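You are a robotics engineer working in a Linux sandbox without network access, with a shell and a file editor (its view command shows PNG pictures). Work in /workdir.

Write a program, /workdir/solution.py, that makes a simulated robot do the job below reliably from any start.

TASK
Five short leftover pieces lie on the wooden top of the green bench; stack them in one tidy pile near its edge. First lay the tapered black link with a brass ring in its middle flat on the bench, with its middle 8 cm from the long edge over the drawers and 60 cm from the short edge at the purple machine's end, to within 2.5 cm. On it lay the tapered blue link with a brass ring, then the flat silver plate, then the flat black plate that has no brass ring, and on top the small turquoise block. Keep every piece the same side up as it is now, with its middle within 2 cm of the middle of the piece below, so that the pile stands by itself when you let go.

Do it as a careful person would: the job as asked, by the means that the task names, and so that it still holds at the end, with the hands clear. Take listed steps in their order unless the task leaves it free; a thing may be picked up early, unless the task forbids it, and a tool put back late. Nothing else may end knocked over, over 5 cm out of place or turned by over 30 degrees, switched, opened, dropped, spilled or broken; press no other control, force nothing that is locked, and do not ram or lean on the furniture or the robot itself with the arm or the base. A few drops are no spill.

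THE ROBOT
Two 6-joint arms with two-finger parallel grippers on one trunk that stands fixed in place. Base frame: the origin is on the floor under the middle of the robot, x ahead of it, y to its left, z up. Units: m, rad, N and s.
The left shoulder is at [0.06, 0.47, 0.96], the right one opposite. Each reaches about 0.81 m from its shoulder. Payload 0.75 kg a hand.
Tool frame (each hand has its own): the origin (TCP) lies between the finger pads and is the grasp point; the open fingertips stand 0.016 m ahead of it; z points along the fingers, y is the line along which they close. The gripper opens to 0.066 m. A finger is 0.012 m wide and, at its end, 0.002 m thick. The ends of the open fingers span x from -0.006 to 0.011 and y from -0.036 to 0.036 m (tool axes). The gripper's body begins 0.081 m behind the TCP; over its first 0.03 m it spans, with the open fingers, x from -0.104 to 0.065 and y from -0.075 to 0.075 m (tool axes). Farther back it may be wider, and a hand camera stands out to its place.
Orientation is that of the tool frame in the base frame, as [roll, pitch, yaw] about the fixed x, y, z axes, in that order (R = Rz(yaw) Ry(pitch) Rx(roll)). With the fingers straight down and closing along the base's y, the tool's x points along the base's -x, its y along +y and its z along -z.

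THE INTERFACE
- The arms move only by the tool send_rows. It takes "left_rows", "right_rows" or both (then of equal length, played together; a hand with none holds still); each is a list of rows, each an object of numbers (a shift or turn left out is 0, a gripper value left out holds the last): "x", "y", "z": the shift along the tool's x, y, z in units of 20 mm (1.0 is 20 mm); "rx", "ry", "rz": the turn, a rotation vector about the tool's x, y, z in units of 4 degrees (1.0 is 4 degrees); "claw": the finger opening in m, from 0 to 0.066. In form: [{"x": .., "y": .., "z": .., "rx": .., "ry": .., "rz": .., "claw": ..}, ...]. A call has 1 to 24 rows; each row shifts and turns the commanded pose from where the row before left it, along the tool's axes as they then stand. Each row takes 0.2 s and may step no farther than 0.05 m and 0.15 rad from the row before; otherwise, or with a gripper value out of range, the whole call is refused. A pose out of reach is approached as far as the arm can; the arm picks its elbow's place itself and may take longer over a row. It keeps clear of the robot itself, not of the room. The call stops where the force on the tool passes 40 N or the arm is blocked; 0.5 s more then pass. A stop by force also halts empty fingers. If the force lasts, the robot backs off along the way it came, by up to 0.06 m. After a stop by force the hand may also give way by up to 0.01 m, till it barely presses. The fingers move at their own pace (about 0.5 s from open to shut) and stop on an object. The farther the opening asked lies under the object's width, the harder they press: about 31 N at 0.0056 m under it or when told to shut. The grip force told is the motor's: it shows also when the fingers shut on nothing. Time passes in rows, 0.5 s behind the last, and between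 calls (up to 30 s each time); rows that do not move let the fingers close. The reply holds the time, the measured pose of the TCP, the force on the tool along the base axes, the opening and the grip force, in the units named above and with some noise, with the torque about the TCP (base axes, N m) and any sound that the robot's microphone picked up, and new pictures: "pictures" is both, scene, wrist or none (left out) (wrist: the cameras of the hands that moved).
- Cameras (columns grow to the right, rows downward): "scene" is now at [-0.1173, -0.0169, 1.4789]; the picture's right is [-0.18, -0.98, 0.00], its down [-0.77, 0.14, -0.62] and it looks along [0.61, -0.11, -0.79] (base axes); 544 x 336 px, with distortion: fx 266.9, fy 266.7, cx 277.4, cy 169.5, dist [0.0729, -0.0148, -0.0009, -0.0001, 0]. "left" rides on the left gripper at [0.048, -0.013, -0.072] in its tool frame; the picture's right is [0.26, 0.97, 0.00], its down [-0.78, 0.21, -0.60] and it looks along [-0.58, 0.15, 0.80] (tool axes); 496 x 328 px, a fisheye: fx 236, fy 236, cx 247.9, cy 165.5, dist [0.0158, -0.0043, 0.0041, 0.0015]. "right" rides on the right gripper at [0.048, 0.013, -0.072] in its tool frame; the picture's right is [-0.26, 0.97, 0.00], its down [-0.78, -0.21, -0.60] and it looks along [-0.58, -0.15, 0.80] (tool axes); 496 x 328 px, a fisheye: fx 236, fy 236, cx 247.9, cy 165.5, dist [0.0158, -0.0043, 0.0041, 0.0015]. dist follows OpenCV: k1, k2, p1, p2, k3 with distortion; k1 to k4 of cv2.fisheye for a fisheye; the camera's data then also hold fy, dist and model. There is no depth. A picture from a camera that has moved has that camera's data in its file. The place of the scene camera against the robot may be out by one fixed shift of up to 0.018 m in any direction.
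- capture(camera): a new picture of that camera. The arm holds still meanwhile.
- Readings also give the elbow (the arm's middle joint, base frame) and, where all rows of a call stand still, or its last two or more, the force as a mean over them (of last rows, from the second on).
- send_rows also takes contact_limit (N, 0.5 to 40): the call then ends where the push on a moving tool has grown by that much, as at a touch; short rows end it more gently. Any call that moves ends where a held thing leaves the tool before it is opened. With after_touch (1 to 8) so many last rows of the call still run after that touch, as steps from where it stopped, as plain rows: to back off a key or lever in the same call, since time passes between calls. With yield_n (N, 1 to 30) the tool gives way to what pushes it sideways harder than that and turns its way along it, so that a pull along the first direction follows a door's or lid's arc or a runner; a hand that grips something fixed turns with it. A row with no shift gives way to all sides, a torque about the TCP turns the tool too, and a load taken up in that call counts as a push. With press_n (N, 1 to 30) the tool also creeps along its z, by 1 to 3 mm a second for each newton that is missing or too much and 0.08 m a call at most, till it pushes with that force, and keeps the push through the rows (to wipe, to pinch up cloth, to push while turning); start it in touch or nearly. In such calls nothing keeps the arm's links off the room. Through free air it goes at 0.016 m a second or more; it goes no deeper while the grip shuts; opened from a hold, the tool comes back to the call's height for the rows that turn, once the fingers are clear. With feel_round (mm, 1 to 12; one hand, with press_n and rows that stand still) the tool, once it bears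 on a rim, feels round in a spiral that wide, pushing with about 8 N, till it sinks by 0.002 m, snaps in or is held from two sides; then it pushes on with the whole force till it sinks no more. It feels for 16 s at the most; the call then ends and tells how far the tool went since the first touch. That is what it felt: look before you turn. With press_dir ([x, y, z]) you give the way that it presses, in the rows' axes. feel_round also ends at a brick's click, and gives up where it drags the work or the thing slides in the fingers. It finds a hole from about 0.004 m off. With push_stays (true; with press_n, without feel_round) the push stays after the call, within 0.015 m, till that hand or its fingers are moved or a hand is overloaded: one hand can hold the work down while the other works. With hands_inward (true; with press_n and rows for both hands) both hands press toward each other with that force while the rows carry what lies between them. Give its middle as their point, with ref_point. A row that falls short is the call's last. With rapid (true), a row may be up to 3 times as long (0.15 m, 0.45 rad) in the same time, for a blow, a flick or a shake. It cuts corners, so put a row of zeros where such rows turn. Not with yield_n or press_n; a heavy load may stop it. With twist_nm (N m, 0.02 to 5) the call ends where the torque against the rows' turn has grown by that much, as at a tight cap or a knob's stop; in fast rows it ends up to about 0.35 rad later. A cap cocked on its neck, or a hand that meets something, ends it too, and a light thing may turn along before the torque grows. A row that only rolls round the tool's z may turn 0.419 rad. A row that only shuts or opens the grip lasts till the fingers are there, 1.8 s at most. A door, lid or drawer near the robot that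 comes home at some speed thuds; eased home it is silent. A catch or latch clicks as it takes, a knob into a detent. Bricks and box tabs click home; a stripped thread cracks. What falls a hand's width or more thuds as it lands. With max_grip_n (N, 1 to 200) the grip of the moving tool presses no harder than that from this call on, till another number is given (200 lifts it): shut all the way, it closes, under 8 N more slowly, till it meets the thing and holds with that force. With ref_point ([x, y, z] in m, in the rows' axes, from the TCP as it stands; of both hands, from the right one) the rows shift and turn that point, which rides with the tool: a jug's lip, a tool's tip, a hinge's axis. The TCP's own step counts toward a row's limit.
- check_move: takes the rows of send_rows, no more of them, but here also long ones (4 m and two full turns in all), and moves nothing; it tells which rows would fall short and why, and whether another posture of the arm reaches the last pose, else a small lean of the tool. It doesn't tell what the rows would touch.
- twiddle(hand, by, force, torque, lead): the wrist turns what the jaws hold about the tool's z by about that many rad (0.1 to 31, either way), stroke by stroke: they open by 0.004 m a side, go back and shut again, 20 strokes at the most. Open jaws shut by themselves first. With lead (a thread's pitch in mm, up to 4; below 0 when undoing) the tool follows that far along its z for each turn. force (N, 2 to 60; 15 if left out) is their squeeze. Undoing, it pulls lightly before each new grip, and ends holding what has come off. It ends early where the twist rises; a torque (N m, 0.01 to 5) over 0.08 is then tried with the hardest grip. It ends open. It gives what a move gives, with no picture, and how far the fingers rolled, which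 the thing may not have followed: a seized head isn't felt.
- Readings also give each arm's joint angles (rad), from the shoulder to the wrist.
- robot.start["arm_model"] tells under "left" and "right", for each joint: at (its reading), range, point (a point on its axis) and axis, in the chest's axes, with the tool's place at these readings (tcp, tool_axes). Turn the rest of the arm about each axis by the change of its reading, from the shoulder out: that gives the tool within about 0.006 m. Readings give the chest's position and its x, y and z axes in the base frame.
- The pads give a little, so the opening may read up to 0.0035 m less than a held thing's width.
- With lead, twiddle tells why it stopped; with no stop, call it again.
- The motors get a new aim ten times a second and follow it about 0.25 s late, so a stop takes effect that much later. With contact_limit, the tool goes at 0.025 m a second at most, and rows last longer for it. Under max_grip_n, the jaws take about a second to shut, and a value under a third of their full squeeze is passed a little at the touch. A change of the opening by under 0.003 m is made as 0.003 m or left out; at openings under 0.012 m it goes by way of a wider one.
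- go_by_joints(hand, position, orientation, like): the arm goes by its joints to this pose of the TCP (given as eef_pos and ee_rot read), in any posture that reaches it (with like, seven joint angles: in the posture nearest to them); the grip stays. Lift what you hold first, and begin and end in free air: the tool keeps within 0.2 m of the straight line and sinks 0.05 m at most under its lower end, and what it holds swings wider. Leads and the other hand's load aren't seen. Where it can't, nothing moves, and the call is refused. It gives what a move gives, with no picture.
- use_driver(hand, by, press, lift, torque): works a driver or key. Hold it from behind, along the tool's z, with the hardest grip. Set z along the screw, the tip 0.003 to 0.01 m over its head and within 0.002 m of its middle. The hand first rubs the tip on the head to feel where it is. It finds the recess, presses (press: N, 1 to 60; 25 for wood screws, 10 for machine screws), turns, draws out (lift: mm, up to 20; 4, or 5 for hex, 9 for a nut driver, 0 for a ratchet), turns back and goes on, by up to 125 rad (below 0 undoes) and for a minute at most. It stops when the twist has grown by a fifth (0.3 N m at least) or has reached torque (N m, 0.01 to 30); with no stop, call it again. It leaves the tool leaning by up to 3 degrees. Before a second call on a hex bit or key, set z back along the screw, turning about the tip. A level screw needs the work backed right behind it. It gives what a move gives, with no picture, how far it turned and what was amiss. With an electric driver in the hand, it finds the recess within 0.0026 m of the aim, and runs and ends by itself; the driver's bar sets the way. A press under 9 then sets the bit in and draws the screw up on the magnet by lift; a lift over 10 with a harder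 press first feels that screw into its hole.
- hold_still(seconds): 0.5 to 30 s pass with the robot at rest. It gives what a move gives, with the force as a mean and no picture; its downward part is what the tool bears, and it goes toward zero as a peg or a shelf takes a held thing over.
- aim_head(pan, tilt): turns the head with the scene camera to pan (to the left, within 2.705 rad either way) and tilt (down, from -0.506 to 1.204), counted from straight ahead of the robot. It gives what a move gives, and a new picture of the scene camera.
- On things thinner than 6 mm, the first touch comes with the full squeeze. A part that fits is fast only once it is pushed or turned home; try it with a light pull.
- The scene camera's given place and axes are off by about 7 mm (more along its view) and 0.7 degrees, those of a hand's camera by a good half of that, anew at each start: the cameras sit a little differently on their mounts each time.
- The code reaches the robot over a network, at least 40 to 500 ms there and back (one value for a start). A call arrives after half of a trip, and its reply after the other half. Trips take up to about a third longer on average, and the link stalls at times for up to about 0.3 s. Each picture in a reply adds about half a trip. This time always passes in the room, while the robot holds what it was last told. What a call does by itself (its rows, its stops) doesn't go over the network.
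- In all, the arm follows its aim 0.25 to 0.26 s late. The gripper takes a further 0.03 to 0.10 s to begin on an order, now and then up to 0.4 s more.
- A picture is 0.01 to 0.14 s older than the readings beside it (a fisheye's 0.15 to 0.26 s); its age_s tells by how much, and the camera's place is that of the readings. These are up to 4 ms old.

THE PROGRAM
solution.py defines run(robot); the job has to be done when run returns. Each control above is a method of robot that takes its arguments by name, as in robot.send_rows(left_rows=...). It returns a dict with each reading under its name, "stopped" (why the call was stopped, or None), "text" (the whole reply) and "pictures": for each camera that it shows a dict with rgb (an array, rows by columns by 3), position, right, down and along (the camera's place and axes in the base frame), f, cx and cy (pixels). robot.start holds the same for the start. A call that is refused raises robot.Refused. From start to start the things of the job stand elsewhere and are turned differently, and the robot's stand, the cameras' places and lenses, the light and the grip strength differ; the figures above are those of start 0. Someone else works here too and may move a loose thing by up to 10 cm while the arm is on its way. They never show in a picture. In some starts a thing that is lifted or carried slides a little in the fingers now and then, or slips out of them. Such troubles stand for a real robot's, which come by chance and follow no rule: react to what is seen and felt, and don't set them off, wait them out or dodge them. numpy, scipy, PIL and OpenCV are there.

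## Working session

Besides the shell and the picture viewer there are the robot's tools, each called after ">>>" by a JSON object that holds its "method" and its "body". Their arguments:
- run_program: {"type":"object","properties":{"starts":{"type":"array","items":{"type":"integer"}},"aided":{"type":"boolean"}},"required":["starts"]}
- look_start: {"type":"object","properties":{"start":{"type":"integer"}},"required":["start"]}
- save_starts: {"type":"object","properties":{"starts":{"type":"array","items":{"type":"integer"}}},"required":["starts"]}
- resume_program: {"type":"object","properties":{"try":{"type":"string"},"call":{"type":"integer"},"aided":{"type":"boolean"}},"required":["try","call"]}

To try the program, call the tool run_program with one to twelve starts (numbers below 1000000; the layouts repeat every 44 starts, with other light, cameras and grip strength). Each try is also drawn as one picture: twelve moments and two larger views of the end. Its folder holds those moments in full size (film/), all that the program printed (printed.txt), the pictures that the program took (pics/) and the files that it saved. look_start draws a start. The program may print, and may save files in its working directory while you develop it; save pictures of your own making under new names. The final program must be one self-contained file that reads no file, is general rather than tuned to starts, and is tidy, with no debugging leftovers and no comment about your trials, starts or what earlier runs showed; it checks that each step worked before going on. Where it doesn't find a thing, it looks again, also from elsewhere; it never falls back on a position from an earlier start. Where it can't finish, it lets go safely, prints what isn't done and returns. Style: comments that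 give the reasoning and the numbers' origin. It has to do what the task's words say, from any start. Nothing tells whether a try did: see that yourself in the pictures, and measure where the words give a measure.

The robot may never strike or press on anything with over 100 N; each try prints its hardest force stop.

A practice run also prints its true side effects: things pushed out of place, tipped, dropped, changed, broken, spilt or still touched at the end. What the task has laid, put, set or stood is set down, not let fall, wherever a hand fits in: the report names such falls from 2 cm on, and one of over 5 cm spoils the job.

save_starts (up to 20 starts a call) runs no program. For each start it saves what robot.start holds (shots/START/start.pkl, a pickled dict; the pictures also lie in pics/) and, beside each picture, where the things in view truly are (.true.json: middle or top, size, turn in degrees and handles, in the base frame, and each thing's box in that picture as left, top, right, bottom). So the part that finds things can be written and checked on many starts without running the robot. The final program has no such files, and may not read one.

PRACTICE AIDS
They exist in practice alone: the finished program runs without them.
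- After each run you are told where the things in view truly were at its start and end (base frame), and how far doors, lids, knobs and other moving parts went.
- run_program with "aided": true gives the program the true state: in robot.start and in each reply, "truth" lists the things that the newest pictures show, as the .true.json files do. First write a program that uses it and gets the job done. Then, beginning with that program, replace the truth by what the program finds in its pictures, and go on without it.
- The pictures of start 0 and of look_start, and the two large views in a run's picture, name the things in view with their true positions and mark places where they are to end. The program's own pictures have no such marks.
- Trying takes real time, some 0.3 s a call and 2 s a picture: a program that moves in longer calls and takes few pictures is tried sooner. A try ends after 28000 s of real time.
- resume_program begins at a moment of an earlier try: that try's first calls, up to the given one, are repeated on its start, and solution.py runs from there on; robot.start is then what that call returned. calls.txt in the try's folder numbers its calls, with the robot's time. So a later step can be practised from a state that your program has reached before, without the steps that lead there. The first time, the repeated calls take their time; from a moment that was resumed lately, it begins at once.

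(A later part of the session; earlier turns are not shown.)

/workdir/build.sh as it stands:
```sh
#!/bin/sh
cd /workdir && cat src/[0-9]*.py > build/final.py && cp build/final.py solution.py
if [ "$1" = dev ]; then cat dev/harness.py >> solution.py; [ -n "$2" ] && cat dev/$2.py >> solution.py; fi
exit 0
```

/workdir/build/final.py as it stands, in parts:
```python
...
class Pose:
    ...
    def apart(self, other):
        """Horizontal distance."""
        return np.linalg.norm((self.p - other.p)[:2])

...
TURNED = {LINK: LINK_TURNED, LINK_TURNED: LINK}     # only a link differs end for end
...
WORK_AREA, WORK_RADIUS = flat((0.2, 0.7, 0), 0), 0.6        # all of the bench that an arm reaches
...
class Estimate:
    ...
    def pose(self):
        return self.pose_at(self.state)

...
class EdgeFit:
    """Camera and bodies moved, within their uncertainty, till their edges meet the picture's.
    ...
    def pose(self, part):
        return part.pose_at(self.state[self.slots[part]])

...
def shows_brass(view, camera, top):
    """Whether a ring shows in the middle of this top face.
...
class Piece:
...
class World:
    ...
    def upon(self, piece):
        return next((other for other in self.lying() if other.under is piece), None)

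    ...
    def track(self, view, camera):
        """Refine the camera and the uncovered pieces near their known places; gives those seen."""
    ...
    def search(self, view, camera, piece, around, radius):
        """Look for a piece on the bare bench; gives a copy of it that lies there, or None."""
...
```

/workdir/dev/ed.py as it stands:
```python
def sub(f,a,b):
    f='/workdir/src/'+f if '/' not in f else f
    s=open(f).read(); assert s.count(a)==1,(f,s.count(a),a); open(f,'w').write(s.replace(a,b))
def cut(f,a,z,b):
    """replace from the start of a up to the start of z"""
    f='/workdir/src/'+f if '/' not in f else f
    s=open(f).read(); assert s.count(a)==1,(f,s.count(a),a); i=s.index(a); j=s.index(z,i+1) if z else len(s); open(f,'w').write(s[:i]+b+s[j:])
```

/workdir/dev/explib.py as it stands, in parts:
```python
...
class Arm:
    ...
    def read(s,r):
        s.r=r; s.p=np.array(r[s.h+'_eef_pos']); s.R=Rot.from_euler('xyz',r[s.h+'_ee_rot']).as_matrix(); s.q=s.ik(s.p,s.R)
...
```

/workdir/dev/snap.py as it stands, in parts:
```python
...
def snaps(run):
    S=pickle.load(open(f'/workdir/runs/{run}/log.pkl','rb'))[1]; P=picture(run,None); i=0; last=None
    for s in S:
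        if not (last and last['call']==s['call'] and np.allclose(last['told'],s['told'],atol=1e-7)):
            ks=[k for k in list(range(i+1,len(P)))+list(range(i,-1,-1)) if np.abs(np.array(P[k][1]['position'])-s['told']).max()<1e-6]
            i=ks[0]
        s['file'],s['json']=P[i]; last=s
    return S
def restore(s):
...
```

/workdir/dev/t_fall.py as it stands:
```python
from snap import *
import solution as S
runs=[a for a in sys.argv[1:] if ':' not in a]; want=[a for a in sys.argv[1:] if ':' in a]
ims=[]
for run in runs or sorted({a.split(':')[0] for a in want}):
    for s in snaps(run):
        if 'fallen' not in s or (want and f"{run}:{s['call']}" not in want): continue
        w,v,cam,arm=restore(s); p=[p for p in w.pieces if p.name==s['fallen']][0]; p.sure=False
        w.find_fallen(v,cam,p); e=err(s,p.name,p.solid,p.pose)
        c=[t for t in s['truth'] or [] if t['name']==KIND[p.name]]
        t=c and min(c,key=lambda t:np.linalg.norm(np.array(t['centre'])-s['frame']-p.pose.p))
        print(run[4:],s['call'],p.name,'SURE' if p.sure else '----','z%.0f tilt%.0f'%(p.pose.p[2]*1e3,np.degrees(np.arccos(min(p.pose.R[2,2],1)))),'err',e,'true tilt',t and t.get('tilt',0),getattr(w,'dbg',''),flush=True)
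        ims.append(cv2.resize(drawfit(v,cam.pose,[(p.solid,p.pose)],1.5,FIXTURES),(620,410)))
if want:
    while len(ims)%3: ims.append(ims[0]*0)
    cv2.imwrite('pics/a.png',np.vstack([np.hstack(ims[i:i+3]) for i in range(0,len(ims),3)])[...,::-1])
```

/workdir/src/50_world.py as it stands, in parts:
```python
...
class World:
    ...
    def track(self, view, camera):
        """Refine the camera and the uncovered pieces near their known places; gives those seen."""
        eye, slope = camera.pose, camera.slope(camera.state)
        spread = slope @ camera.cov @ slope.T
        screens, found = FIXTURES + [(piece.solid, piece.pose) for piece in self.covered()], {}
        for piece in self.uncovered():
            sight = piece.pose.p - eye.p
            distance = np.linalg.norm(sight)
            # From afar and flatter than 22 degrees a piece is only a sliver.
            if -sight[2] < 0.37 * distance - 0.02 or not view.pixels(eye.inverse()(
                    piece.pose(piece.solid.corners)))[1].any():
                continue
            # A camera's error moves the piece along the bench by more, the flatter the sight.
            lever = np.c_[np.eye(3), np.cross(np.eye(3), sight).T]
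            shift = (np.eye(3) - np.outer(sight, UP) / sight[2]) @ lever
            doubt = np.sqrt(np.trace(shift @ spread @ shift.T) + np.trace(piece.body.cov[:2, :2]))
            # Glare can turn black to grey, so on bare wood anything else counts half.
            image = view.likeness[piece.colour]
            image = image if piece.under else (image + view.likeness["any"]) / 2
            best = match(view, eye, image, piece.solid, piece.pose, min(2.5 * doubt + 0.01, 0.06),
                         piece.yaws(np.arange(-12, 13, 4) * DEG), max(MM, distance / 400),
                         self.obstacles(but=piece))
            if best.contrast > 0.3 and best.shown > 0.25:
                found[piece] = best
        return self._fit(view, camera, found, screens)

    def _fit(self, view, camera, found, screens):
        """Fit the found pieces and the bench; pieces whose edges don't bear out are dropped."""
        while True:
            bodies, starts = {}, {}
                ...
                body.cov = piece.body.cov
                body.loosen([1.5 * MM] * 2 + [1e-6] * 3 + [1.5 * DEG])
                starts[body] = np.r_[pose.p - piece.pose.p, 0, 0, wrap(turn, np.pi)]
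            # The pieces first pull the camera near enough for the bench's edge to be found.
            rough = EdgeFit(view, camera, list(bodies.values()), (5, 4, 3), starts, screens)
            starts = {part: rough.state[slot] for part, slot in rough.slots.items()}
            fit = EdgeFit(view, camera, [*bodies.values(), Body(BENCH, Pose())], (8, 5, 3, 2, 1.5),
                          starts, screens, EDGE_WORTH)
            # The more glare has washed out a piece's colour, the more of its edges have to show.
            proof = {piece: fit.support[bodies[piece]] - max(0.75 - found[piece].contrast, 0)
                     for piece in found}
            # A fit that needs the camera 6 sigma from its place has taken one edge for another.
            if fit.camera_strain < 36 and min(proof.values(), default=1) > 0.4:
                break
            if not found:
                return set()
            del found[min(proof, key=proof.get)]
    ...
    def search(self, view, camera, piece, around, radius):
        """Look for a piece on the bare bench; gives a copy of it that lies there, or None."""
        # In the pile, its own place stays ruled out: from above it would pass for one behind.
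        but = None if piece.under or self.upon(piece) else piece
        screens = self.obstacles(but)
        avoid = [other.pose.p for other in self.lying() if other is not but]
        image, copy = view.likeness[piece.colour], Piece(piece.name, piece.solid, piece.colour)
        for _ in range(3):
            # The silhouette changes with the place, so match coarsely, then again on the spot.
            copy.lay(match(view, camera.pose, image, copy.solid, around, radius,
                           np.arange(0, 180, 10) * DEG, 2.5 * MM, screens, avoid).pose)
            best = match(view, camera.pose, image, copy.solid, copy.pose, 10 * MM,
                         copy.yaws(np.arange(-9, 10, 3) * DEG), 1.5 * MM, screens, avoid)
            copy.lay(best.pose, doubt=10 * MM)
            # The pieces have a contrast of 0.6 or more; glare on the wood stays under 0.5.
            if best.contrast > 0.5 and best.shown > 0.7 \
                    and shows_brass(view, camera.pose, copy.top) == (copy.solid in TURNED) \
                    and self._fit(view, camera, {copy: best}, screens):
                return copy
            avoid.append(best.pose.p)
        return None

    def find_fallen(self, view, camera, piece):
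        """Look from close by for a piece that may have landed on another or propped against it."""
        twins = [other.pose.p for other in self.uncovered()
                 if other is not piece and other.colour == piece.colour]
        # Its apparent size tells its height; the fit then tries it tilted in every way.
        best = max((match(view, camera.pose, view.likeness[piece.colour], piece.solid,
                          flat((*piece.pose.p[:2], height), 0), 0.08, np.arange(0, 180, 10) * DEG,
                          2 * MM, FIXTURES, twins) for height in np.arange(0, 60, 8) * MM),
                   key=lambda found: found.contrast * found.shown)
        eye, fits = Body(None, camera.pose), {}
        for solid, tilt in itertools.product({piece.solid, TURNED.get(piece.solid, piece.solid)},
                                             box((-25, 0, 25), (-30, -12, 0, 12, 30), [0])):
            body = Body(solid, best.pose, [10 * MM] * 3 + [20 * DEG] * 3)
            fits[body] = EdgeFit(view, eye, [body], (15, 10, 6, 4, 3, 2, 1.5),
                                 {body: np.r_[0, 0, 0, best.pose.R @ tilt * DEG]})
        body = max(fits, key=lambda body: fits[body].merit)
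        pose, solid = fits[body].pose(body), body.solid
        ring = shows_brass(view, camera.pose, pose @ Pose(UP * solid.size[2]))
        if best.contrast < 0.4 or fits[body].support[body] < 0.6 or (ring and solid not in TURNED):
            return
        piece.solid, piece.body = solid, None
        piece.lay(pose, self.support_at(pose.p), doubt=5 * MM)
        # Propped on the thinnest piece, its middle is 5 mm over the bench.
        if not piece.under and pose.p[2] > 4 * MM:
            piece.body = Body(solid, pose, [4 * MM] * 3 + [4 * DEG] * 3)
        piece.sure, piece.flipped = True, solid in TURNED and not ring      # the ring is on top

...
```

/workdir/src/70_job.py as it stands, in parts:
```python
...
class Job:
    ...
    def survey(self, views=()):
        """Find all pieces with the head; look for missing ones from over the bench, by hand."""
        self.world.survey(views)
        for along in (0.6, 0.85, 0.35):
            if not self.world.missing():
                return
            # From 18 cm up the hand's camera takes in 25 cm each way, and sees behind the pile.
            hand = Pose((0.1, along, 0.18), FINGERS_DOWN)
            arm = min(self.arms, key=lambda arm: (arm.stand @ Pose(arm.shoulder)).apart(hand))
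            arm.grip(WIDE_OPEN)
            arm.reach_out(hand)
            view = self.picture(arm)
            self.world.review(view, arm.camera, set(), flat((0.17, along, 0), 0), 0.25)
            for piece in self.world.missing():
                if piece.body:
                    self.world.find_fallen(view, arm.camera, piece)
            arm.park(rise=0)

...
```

View /workdir/pics/a.png

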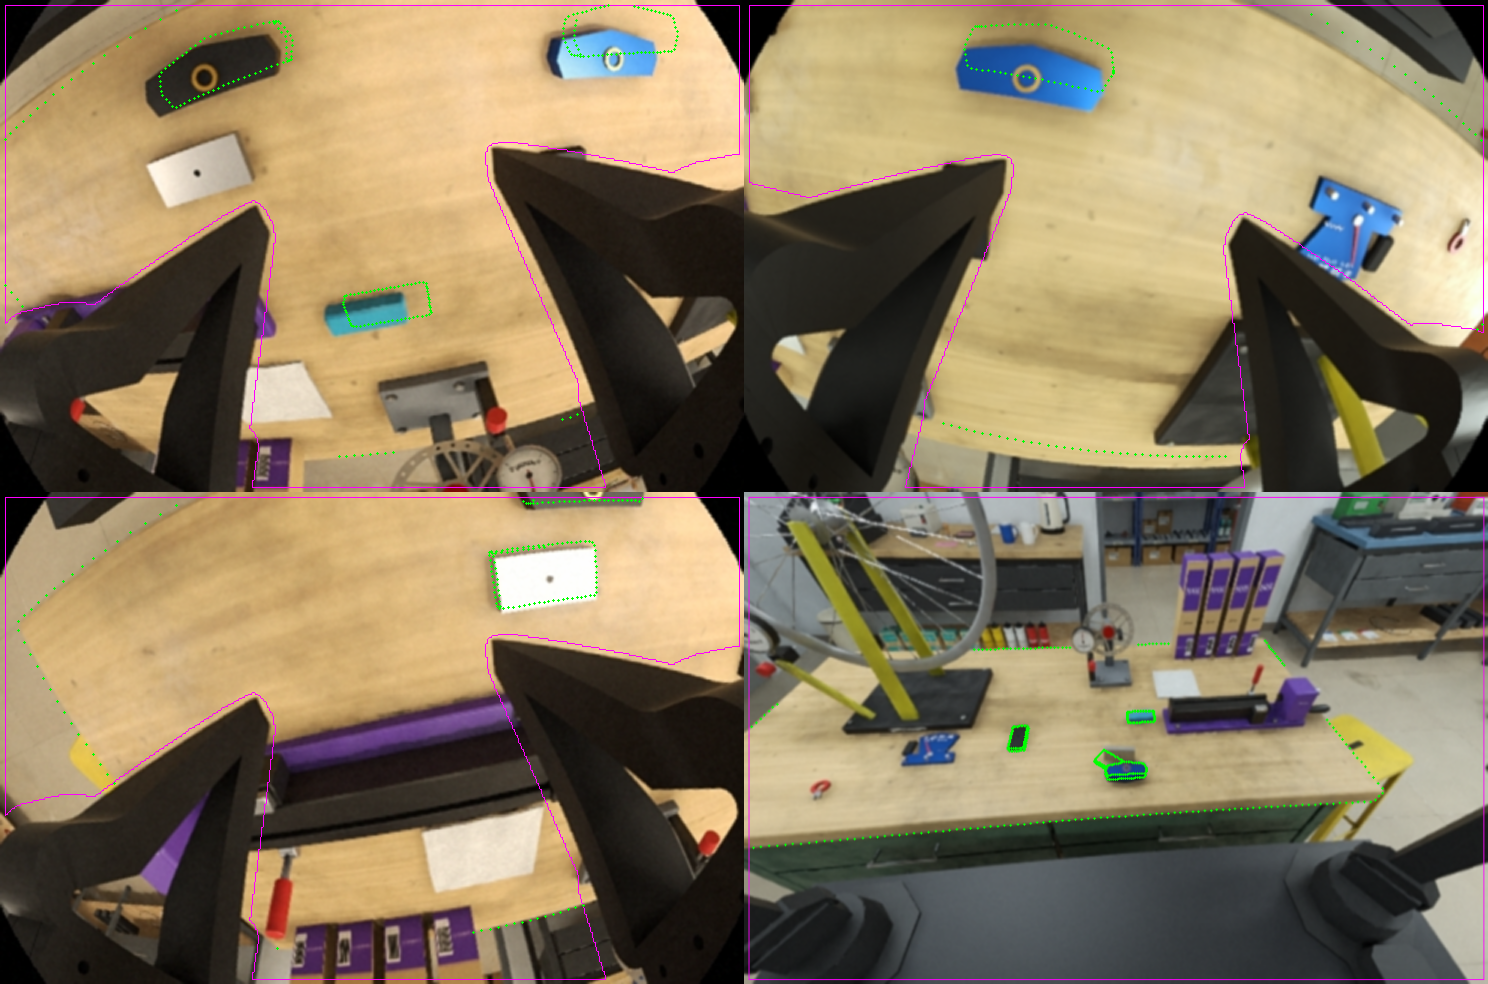

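```bash
cd /workdir && export PYTHONPATH=$PYTHONPATH:dev && cat > dev/t_search.py <<'E'
from snap import *
# for head snapshots: remove each loose piece from the map, search it; then blank it out via avoid and search again (false finds)
import final as F
last={}
_m=F.match
def m(*a,**k):
    r=_m(*a,**k); last['m']=r; return r
F.match=m
_e=F.EdgeFit.__init__
def e(s,*a,**k):
    _e(s,*a,**k); last['s']=list(s.support.values())[:1]
F.EdgeFit.__init__=e
for run in sys.argv[1:]:
    S_=[s for s in snaps(run) if not s['arm'] and all(s['pieces'])]
    out=[];bad=[]
    for s in S_[:1]+S_[len(S_)//2:len(S_)//2+1]:
        for i in range(5):
            w,v,cam,_=restore(s); w.track(v,cam); w.clutter=[]; p=w.pieces[i]
            if p.under or w.upon(p): continue
            old=p.body; p.body=None; st=cam.state,cam.cov
            f=w.search(v,cam,p,WORK_AREA,WORK_RADIUS)
            ok=f and f.pose.apart(old.pose)<.012
            out.append('%s%.0f/%.0f'%(p.name[:2],last['m'].contrast*100,last['s'][0]*100) if ok else p.name[:2]+('MISS' if not f else 'moved'))
            cam.state,cam.cov=st
            ghost=Piece('g',p.solid,p.colour); ghost.body=f.body if f else old; w.pieces.append(ghost)
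            f=w.search(v,cam,p,WORK_AREA,WORK_RADIUS)
            if f: bad.append('%s %s %.0f/%.0f'%(p.name,(f.pose.p*1e3).round(),last['m'].contrast*100,last['s'][0]*100))
    print(run,' '.join(out),'FALSE' if bad else '',bad or '',flush=True)
E
./build.sh; R=$(ls runs | grep -E "^01[2-5]"); A=$(echo "$R" | head -11); B=$(echo "$R" | tail -n +12); python3 dev/t_search.py $A > /tmp/o1 & python3 dev/t_search.py $B > /tmp/o2; wait; cat /tmp/o1 /tmp/o2
```

```text
Still running in the background as job /tmp/bash_jobs.1000/26f240e84c92 (pid 6363).
```

```bash
cat /tmp/bash_jobs.1000/26f240e84c92/stdout /tmp/bash_jobs.1000/26f240e84c92/stderr | cut -c1-300
```

```text
012_start11 bl93/98 bl91/98 si91/100 bl92/97 tu93/100 bl93/99 tu93/98 FALSE ['blue link [ 110. 1093.    0.] 61/62', 'silver plate [118. 485.   0.] 51/79', 'black plate [196. 756.   0.] 59/70', 'black plate [196. 756.   0.] 59/73']
012_start13 bl90/100 bl90/99 si92/99 bl94/98 tu93/100 tu93/100 FALSE ['silver plate [113. 354.   0.] 50/69', 'black plate [216. 885.   0.] 60/76']
012_start14 blmoved bl91/100 si84/98 bl93/91 tu92/100 si85/100 bl93/94 tu90/100 FALSE ['blue link [ 120. 1086.    0.] 62/68', 'black plate [179. 857.   0.] 61/72', 'black plate [178. 857.   0.] 63/78']
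012_start19 bl88/98 bl91/100 si91/100 bl91/97 tu90/100 blmoved tu90/100 FALSE ['blue link [ 111. 1087.    0.] 66/68', 'black plate [208. 757.   0.] 60/77', 'turquoise block [331. 630.  -0.] 53/94', 'black plate [202. 810.   0.] 60/77', 'turquoise block [331. 630.  -0.] 53/91']
012_start8 bl88/100 bl84/99 si81/100 bl84/84 tu90/100 bl74/97 bl87/97 siMISS bl89/99 tu88/100 FALSE ['blue link [ 114. 1090.   -0.] 65/66', 'black plate [ 37. 865.   0.] 58/65', 'blue link [ 114. 1091.   -0.] 66/68']
012_start9 bl91/98 bl83/98 si85/100 bl91/100 tu90/100 bl91/91 tu91/100 FALSE ['blue link [ 110. 1090.    0.] 62/70', 'black plate [214. 717.   0.] 63/73', 'black plate [215. 716.   0.] 58/73']
013_start46 bl92/99 bl90/98 si85/86 bl93/78 tu91/100 bl94/77 tu91/100  
013_start48 bl88/100 bl89/99 si84/89 bl93/97 tu93/100 bl93/96 tu93/100 FALSE ['blue link [ 125. 1088.    0.] 65/70', 'silver plate [167. 430.  -0.] 52/65', 'black plate [241. 741.   0.] 63/83', 'turquoise block [208. 618.   0.] 50/74', 'black plate [241. 741.   0.] 61/84']
013_start49 bl83/99 bl84/97 si79/100 bl82/93 tu90/100 bl82/91 tu89/100 FALSE ['blue link [  57. 1135.   -0.] 69/58', 'black plate [169. 793.   0.] 52/76', 'black plate [169. 794.   0.] 52/80']
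013_start50 bl91/99 bl86/98 si87/100 bl91/95 tu92/100 si89/100 bl93/96 tu92/100 FALSE ['blue link [  57. 1143.    0.] 66/64', 'black plate [ 34. 784.   0.] 62/74', 'black plate [ 35. 783.   0.] 62/76']
013_start51 bl87/99 bl90/100 si85/100 bl87/90 tu91/100 bl86/90 tu91/100 FALSE ['blue link [  60. 1160.    0.] 62/72', 'black plate [212. 920.   0.] 53/78', 'black plate [211. 920.   0.] 52/76']
013_start54 bl87/99 bl87/98 si89/100 bl91/72 tu90/100 bl92/72 tu89/100 FALSE ['blue link [  57. 1147.   -0.] 65/72', 'black plate [118. 964.   0.] 54/64', 'black plate [118. 964.   0.] 57/60']
013_start59 bl87/99 bl91/100 si89/99 bl92/98 tu92/100 bl91/95 tu92/100 FALSE ['blue link [ 131. 1087.    0.] 64/63', 'black plate [240. 790.   0.] 60/79', 'black plate [241. 790.   0.] 59/78']
013_start61 bl91/98 bl87/98 si85/100 bl91/100 tu90/100 bl91/100 tu90/100 FALSE ['blue link [  59. 1125.   -0.] 61/63', 'silver plate [399. 454.  -0.] 51/69', 'turquoise block [288. 628.   0.] 50/78']
014_start44 bl85/93 bl84/98 si84/99 bl92/94 tu90/100 si76/98 bl93/92 tu90/100 FALSE ['blue link [  58. 1196.   -0.] 66/69', 'black plate [ 139. 1007.    0.] 60/70', 'black plate [ 140. 1007.    0.] 58/71']
014_start45 blMISS bl90/100 si84/98 bl93/93 tu93/100 blmoved tu93/100 FALSE ['black plate [248. 888.   0.] 60/74']
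014_start47 bl87/92 bl86/98 si87/99 bl90/79 tu90/100 bl93/78 tu90/100 FALSE ['blue link [  57. 1129.    0.] 64/72', 'black plate [119. 923.   0.] 55/66', 'black plate [119. 924.   0.] 57/61']
014_start60 blMISS bl91/99 siMISS bl93/95 tu90/100 si87/100 bl93/98 tu92/100 FALSE ['blue link [  57. 1167.    0.] 64/67', 'black plate [120. 901.   0.] 59/76', 'black plate [120. 902.   0.] 60/76', 'turquoise block [283. 774.   0.] 50/73']
015_start55 bl92/95 bl88/98 si75/99 bl89/86 tu91/100 si72/100 bl89/86 tu90/100 FALSE ['blue link [ 110. 1091.   -0.] 64/63', 'black plate [196. 757.   0.] 56/73', 'black plate [196. 757.   0.] 57/73']
015_start56 blMISS bl86/99 si86/100 bl90/87 tu92/95 bl94/81 tu93/94 FALSE ['blue link [  57. 1175.    0.] 66/73', 'black plate [218. 895.  -0.] 57/77', 'turquoise block [144. 803.   0.] 53/72', 'black plate [193. 895.   0.] 62/58', 'turquoise block [146. 796.   0.] 53/69']
015_start57 bl75/93 bl89/98 si88/98 bl92/92 tu91/100 siMISS bl95/95 tu90/100 FALSE ['silver plate [113. 317.  -0.] 50/75', 'black plate [216. 885.   0.] 59/77', 'black plate [216. 886.   0.] 61/74']
015_start62 bl93/98 bl84/100 si92/100 bl95/100 tu93/100 si82/100 bl95/100 tu93/100 FALSE ['blue link [ 152. 1084.    0.] 59/60', 'silver plate [397. 452.  -0.] 52/82', 'black plate [ 37. 893.  -0.] 53/65', 'silver plate [397. 453.  -0.] 52/76', 'black plate [ 37. 893.  -0.] 54/69', 'turquoise block 
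```

```bash
cd /workdir && export PYTHONPATH=$PYTHONPATH:dev && python3 - <<'E'
from ed import *
sub('src/50_world.py','''        return self._fit(view, camera, found, screens)

    def _fit(self, view, camera, found, screens):
        """Fit the found pieces and the bench; pieces whose edges don't bear out are dropped."""
''','''        return self._fit(view, camera, found, screens, enough=1.15)

    def _fit(self, view, camera, found, screens, enough):
        """Fit the found pieces and the bench; gives the pieces that the picture bears out.

        Of each, 40 % of the edges have to show, and more if glare has washed out its colour:
        that share and its contrast have to add up to `enough`.
        """
''')
cut('src/50_world.py','''            # The more glare has washed out''','''                break''','''            proof = {piece: fit.support[body] - max(enough - found[piece].contrast, 0.4)
                     for piece, body in bodies.items()}
            # A fit that needs the camera 6 sigma from its place has taken one edge for another.
            if fit.camera_strain < 36 and min(proof.values(), default=1) > 0:
''')
cut('src/50_world.py','''            # The pieces have a contrast of 0.6''','''                return copy''','''            # Contrast and edges add up to over 1.6 for a piece, under 1.5 for part of a rag or tool.
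            if best.contrast > 0.5 and best.shown > 0.7 \\
                    and shows_brass(view, camera.pose, copy.top) == (copy.solid in TURNED) \\
                    and self._fit(view, camera, {copy: best}, screens, enough=1.55):
''')
sub('src/70_job.py','for along in (0.6, 0.85, 0.35):','for along in (0.6, 0.85, 0.35, 0.73, 0.48):       # the fingers hide a part of each view')
s=open('src/50_world.py').read()
open('/tmp/50_keep.py','w').write(s)
open('src/50_world.py','w').write(s.replace("        ring = shows_brass(view, camera.pose, pose @","        self.dbg='c%.2f s%.2f sh%.2f'%(best.contrast,fits[body].support[body],best.shown)\n        ring = shows_brass(view, camera.pose, pose @"))
E
./build.sh; cp /tmp/50_keep.py src/50_world.py;  python3 dev/t_fall.py 014_start44 014_start45 015_start55 015_start56 > /tmp/o1 & python3 dev/t_fall.py 014_start47 015_start57 015_start62 > /tmp/o2; wait; cat /tmp/o1 /tmp/o2 | awk '{$1="";print}' | sed 's/err \[[^]]*\]//' | cut -c1-100
```

```text
 38 black link SURE z8 tilt6  true tilt 8 c0.78 s1.00 sh1.00
 100 blue link SURE z0 tilt0  true tilt 0 c0.84 s1.00 sh1.00
 130 blue link SURE z0 tilt0  true tilt 180 c0.85 s1.00 sh0.93
 188 silver plate SURE z0 tilt0  true tilt 0 c0.84 s1.00 sh1.00
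 199 silver plate ---- z0 tilt0  true tilt 0 c0.49 s0.30 sh1.00
 213 silver plate SURE z0 tilt0  true tilt 0 c0.89 s0.97 sh0.54
 241 silver plate SURE z0 tilt0  true tilt 0 c0.78 s0.96 sh0.82
 334 black plate SURE z0 tilt0  true tilt 0 c0.77 s1.00 sh1.00
 360 black plate SURE z0 tilt0  true tilt 0 c0.94 s1.00 sh1.00
 452 turquoise block SURE z15 tilt3  true tilt 90 c0.73 s0.66 sh1.00
 464 turquoise block SURE z0 tilt0  true tilt 90 c0.83 s0.97 sh1.00
 39 black link SURE z0 tilt0  true tilt 180 c0.82 s1.00 sh1.00
 123 blue link SURE z6 tilt7  true tilt 6 c0.87 s1.00 sh1.00
 214 silver plate SURE z0 tilt0 err None true tilt [] c0.92 s1.00 sh1.00
 323 black plate ---- z0 tilt0  true tilt 35 c0.52 s0.45 sh1.00
 341 black plate SURE z13 tilt35  true tilt 35 c0.69 s0.99 sh1.00
 366 black plate SURE z19 tilt33  true tilt 35 c0.59 s0.62 sh1.00
 478 turquoise block ---- z0 tilt0 err None true tilt 0 c0.21 s0.35 sh1.00
 489 turquoise block ---- z-0 tilt0 err None true tilt 0 c0.10 s0.37 sh0.00
 503 turquoise block ---- z-0 tilt0 err None true tilt 0 c0.03 s0.47 sh1.00
 515 turquoise block ---- z-0 tilt0 err None true tilt 0 c0.02 s0.49 sh0.02
 528 turquoise block ---- z-0 tilt0 err None true tilt 0 c0.05 s0.21 sh0.01
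 541 turquoise block ---- z-0 tilt0 err None true tilt 0 c0.04 s0.42 sh1.00
 554 turquoise block ---- z-0 tilt0 err None true tilt 0 c0.01 s0.28 sh0.03
 67 black link SURE z0 tilt0  true tilt 0 c0.77 s0.92 sh1.00
 111 black link SURE z0 tilt0  true tilt 0 c0.90 s1.00 sh0.48
 199 blue link SURE z11 tilt16  true tilt 16 c0.48 s0.89 sh1.00
 263 silver plate SURE z0 tilt0  true tilt 0 c0.90 s0.93 sh1.00
 358 black plate SURE z0 tilt0  true tilt 0 c0.93 s0.98 sh1.00
 468 turquoise block SURE z0 tilt0  true tilt 180 c0.96 s0.92 sh1.00
 59 black link SURE z14 tilt15  true tilt 15 c0.63 s0.95 sh0.96
 144 blue link SURE z5 tilt18  true tilt 19 c0.84 s0.96 sh1.00
 207 silver plate SURE z0 tilt0  true tilt 180 c0.89 s0.96 sh0.94
 231 silver plate SURE z0 tilt0  true tilt 180 c0.94 s1.00 sh1.00
 296 black plate SURE z10 tilt17  true tilt 17 c0.86 s0.75 sh1.00
 413 turquoise block SURE z0 tilt0  true tilt 180 c0.91 s0.84 sh0.48
 43 black link SURE z0 tilt0  true tilt 0 c0.73 s1.00 sh0.95
 55 black link SURE z0 tilt0  true tilt 0 c0.76 s1.00 sh0.73
 143 blue link SURE z0 tilt0  true tilt 180 c0.82 s1.00 sh0.87
 295 black plate SURE z0 tilt0  true tilt 0 c0.87 s0.74 sh1.00
 363 turquoise block SURE z0 tilt0  true tilt 0 c0.94 s0.91 sh0.64
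 409 turquoise block ---- z0 tilt0  true tilt 0 c0.52 s0.35 sh0.57
 70 black link SURE z5 tilt6  true tilt 7 c0.82 s1.00 sh1.00
 129 blue link SURE z5 tilt6  true tilt 6 c0.79 s1.00 sh1.00
 199 silver plate ---- z0 tilt0  true tilt 90 c0.30 s0.66 sh1.00
 212 silver plate SURE z66 tilt15 err None true tilt 90 c0.61 s0.71 sh0.97
 227 silver plate ---- z0 tilt0 err None true tilt 90 c0.70 s0.44 sh1.00
 242 silver plate ---- z0 tilt0 err None true tilt 90 c0.65 s0.49 sh1.00
 258 silver plate SURE z67 tilt14 err None true tilt 90 c0.62 s0.73 sh0.97
 275 silver plate ---- z0 tilt0 err None true tilt 90 c0.70 s0.43 sh1.00
 290 silver plate SURE z50 tilt8 err None true tilt 90 c0.70 s0.69 sh1.00
 307 silver plate SURE z66 tilt14 err None true tilt 90 c0.61 s0.72 sh0.96
 324 silver plate ---- z0 tilt0 err None true tilt 90 c0.68 s0.51 sh1.00
 339 silver plate ---- z0 tilt0 err None true tilt 90 c0.66 s0.51 sh1.00
 353 silver plate SURE z53 tilt3 err None true tilt 90 c0.62 s0.67 sh0.95
 368 silver plate ---- z0 tilt0 err None true tilt 90 c0.69 s0.44 sh1.00
 382 silver plate SURE z49 tilt8 err None true tilt 90 c0.71 s0.65 sh1.00
 397 silver plate SURE z66 tilt13 err None true tilt 90 c0.61 s0.72 sh0.95
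 414 silver plate ---- z0 tilt0 err None true tilt 90 c0.69 s0.53 sh1.00
 429 silver plate ---- z0 tilt0 err None true tilt 90 c0.67 s0.46 sh1.00
 445 silver plate SURE z70 tilt10 err None true tilt 90 c0.59 s0.71 sh0.98
 57 black link SURE z0 tilt0  true tilt 0 c0.81 s1.00 sh1.00
 121 blue link SURE z0 tilt0  true tilt 0 c0.83 s1.00 sh1.00
 136 blue link SURE z0 tilt0  true tilt 0 c0.80 s0.97 sh1.00
 206 silver plate SURE z0 tilt0  true tilt 0 c0.79 s1.00 sh1.00
 317 turquoise block SURE z0 tilt0  true tilt 180 c0.97 s0.83 sh0.98
```

```bash
cd /workdir && export PYTHONPATH=$PYTHONPATH:dev && python3 - <<'E'
from ed import *
sub('src/50_world.py','fits[body].support[body] < 0.6','fits[body].support[body] < 0.7')
E
./build.sh; for r in runs/013* runs/015*; do echo $r $(grep -A1 "carried to" $r/log.txt | grep "carried to" | awk '{gsub(/[\[\]]/,""); if ($6>12) printf "(%d,%d) ", $4-81, $5-600}'); done; awk '$1>=420&&$1<=447' runs/015_start56/log.txt | cut -c1-150 | head -5; grep -n "" runs/013_start54/calls.txt | sed -n 60,90p | cut -c1-40 | tr '\n' ';'; awk '$1>=58&&$1<=92' runs/013_start54/log.txt | cut -c1-110
```

```text
runs/013_start46 (54,59) (54,-61) (57,30) (59,61)
runs/013_start48 (57,64) (-38,-26) (57,-60) (61,29) (63,56)
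runs/013_start49 (55,57) (-40,-33) (58,25) (61,53) (61,51)
runs/013_start50 (55,57) (53,26) (54,53) (43,23)
runs/013_start51 (56,-29) (56,-27) (55,34) (54,2)
runs/013_start54 (54,29) (53,-62) (53,28) (55,57)
runs/013_start59 (56,29) (53,-62) (59,29) (62,59)
runs/013_start61 (52,-58) (55,34) (55,66) (51,-26)
runs/015_start55 (-4,50) (56,30) (35,15) (45,62) (36,-43) (51,-32) (-6,33) (48,22)
runs/015_start56 (36,279) (74,279) (55,58) (12,-78) (-54,-3) (106,242) (-53,-32) (8,-45) (55,-60)
runs/015_start57 (55,60) (38,32) (68,26)
runs/015_start62 (55,31) (189,-22) (54,-59) (58,63) (3,57) (-46,32)
420 head strain [0] sc [59/100 82/100] su [96 99 87] []
420 SURVEY blal[83 599 0] 89 err[-0.3 1.7 0.0] 0.4 | blul[84 596 16] 90^ err[0.2 0.3 -0.0] 1.2 | silp[84 598 32] 91^ err[-0.9 2.3 0.2] 0.8 TILT180 | b
420 PICK turquoise block right lean 35 skew 0 aside 0 q [0.56 0.91 0.88 0.62 1.27 1.59]
421   grip 50 -> 49.6 hand [-112.2 -148.5 225.5]
426 look r hand[143 418 105] moved[-1.6 1.6 3.5][0.6 0.3 0.1] strain[0] sc[97/100] su[80 65]  :: turb[121 473 -0] 112 err[-2.7 1.8 -0.0] 0.3 TILT180
60:60 121.0 s send_rows;61:61 122.9 s send_rows;62:62 124.1 s send_rows;63:63 125.2 s send_rows;64:64 128.1 s send_rows;65:65 129.3 s send_rows;66:66 130.6 s send_rows;67:67 132.9 s send_rows;68:68 134.1 s send_rows;69:69 135.5 s send_rows;70:70 136.5 s send_rows;71:71 137.4 s send_rows;72:72 138.3 s send_rows;73:73 139.3 s send_rows;74:74 140.3 s send_rows;75:75 141.8 s send_rows;76:76 142.8 s send_rows;77:77 143.7 s send_rows;78:78 145.0 s send_rows;79:79 147.1 s send_rows;80:80 149.4 s send_rows;81:81 150.5 s send_rows;82:82 152.4 s send_rows;83:83 157.2 s send_rows;84:84 162.8 s send_rows;85:85 164.9 s send_rows;86:86 166.0 s go_by_joints;87:87 167.2 s aim_head;88:88 172.1 s send_rows;89:89 177.7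 s send_rows;90:90 179.6 s send_rows; 59   settle n2 first [-0 -0 2] miss [0.3 1.2 -0.1] lag [0 4 0 -0]
 60   grip 0 -> 34.8 hand [177.7 836.4 18.2]
 61 PUT skew 0
 62   load su [100] state [0.1 -0.1 0.3] [0.6 -0.1 0.1] open 34.8  LOAD[178.6 835.8 29.1] tilt[-0.1 -0.7] err[
 62 look l hand[178 837 48] moved[0.0 0.2 0.0][0.0 -0.0 -0.0] strain[0] sc[56/84] su[100 40]  LOAD[178.6 835.9
 63   settle n1 first [0 -0 -0] miss [0.0 -0.1 -0.2] lag [-0 -2 1 -0]
 64   carried to [135 629 16] 90
 65   load su [100] state [0.2 -0.1 2.9] [0.6 -0.2 -0.4] open 34.8  LOAD[134.4 627.7 41.9] tilt[0.4 -0.0] err[
 65 look l hand[135 629 64] moved[0.3 -0.2 0.6][-0.1 -0.1 0.0] strain[0] sc[77/90 26/100 87/80] su[79 52 100] 
 66   settle n1 first [-0 -2 1] miss [-0.4 -1.6 0.6] lag [1 -1 -2 -0]
 67   settle n1 first [3 1 -2] miss [2.9 1.2 -1.8] lag [-2 -1 -2 -0]
 68   load su [100] state [0.2 -0.1 2.9] [0.6 -0.2 -0.4] open 34.8  LOAD[82.4 600.0 44.3] tilt[-0.1 -0.0] err[
 74   settle n6 first [1 1 -2] miss [-0.6 0.6 -0.9] lag [-3 0 -2 -4]
 77   touch miss [-0.3 -1.8 1.0] F [-7.1, 7.4, 0.3]
 78   load su [100] state [0.2 -0.0 2.8] [0.5 -0.2 -0.5] open 34.8  LOAD[79.5 597.0 17.1] tilt[0.0 -0.0] err[-
 79   grip 56 -> 55.9 hand [79.2 598.6 37.2]
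 81 look l hand[77 597 89] moved[-0.5 -0.5 -0.2][-0.0 -0.0 0.2] strain[1] sc[91/100 26/100 71/76] su[100 71 66
 87 head strain [0] sc [87/100 88/100 88/100 71/100] su [86 100 78 100 79] []
 87 SURVEY blal[80 599 0] 90 err[-1.5 -1.1 0.0] -0.0 | blul[79 598 16] 90^ err[-1.4 -0.3 0.1] 0.1 | silp[88 41
 87 PICK silver plate right lean 40 skew 0 aside 0 q [0.66 0.53 1.58 0.84 0.75 1.68]
 88   grip 60 -> 60.0 hand [-72.8 -206.0 223.7]
```

```bash
cd /workdir && export PYTHONPATH=$PYTHONPATH:dev && awk 'length>100{print FILENAME": "FNR": "length}' src/*.py; cat > dev/unused.py <<'E'
import ast,re,collections
s=open('/workdir/build/final.py').read(); t=ast.parse(s)
loads=collections.Counter(); defs=set()
for n in ast.walk(t):
    if isinstance(n,ast.Name): (loads.update([n.id]) if isinstance(n.ctx,ast.Load) else defs.add(n.id))
    elif isinstance(n,ast.Attribute): (loads.update([n.attr]) if isinstance(n.ctx,ast.Load) else defs.add(n.attr))
    elif isinstance(n,(ast.FunctionDef,ast.ClassDef)): defs.add(n.name)
    elif isinstance(n,ast.alias): defs.add(n.asname or n.name)
print('never read:',sorted(d for d in defs if not loads[d] and not d.startswith('__')))
for f in ast.walk(t):
    if isinstance(f,ast.FunctionDef):
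        st={n.id for n in ast.walk(f) if isinstance(n,ast.Name) and isinstance(n.ctx,ast.Store)}|{a.arg for a in f.args.args}
        ld={n.id for n in ast.walk(f) if isinstance(n,ast.Name) and isinstance(n.ctx,ast.Load)}
        if st-ld-{'_'}: print(f.name,st-ld-{'_'})
E
python3 dev/unused.py; ./build.sh dev; python3 -c "import solution"
```

```text
src/50_world.py: 199: 101
src/60_plan.py: 139: 102
never read: ['_', 'run']
_fit {'self'}
held {'self'}
```

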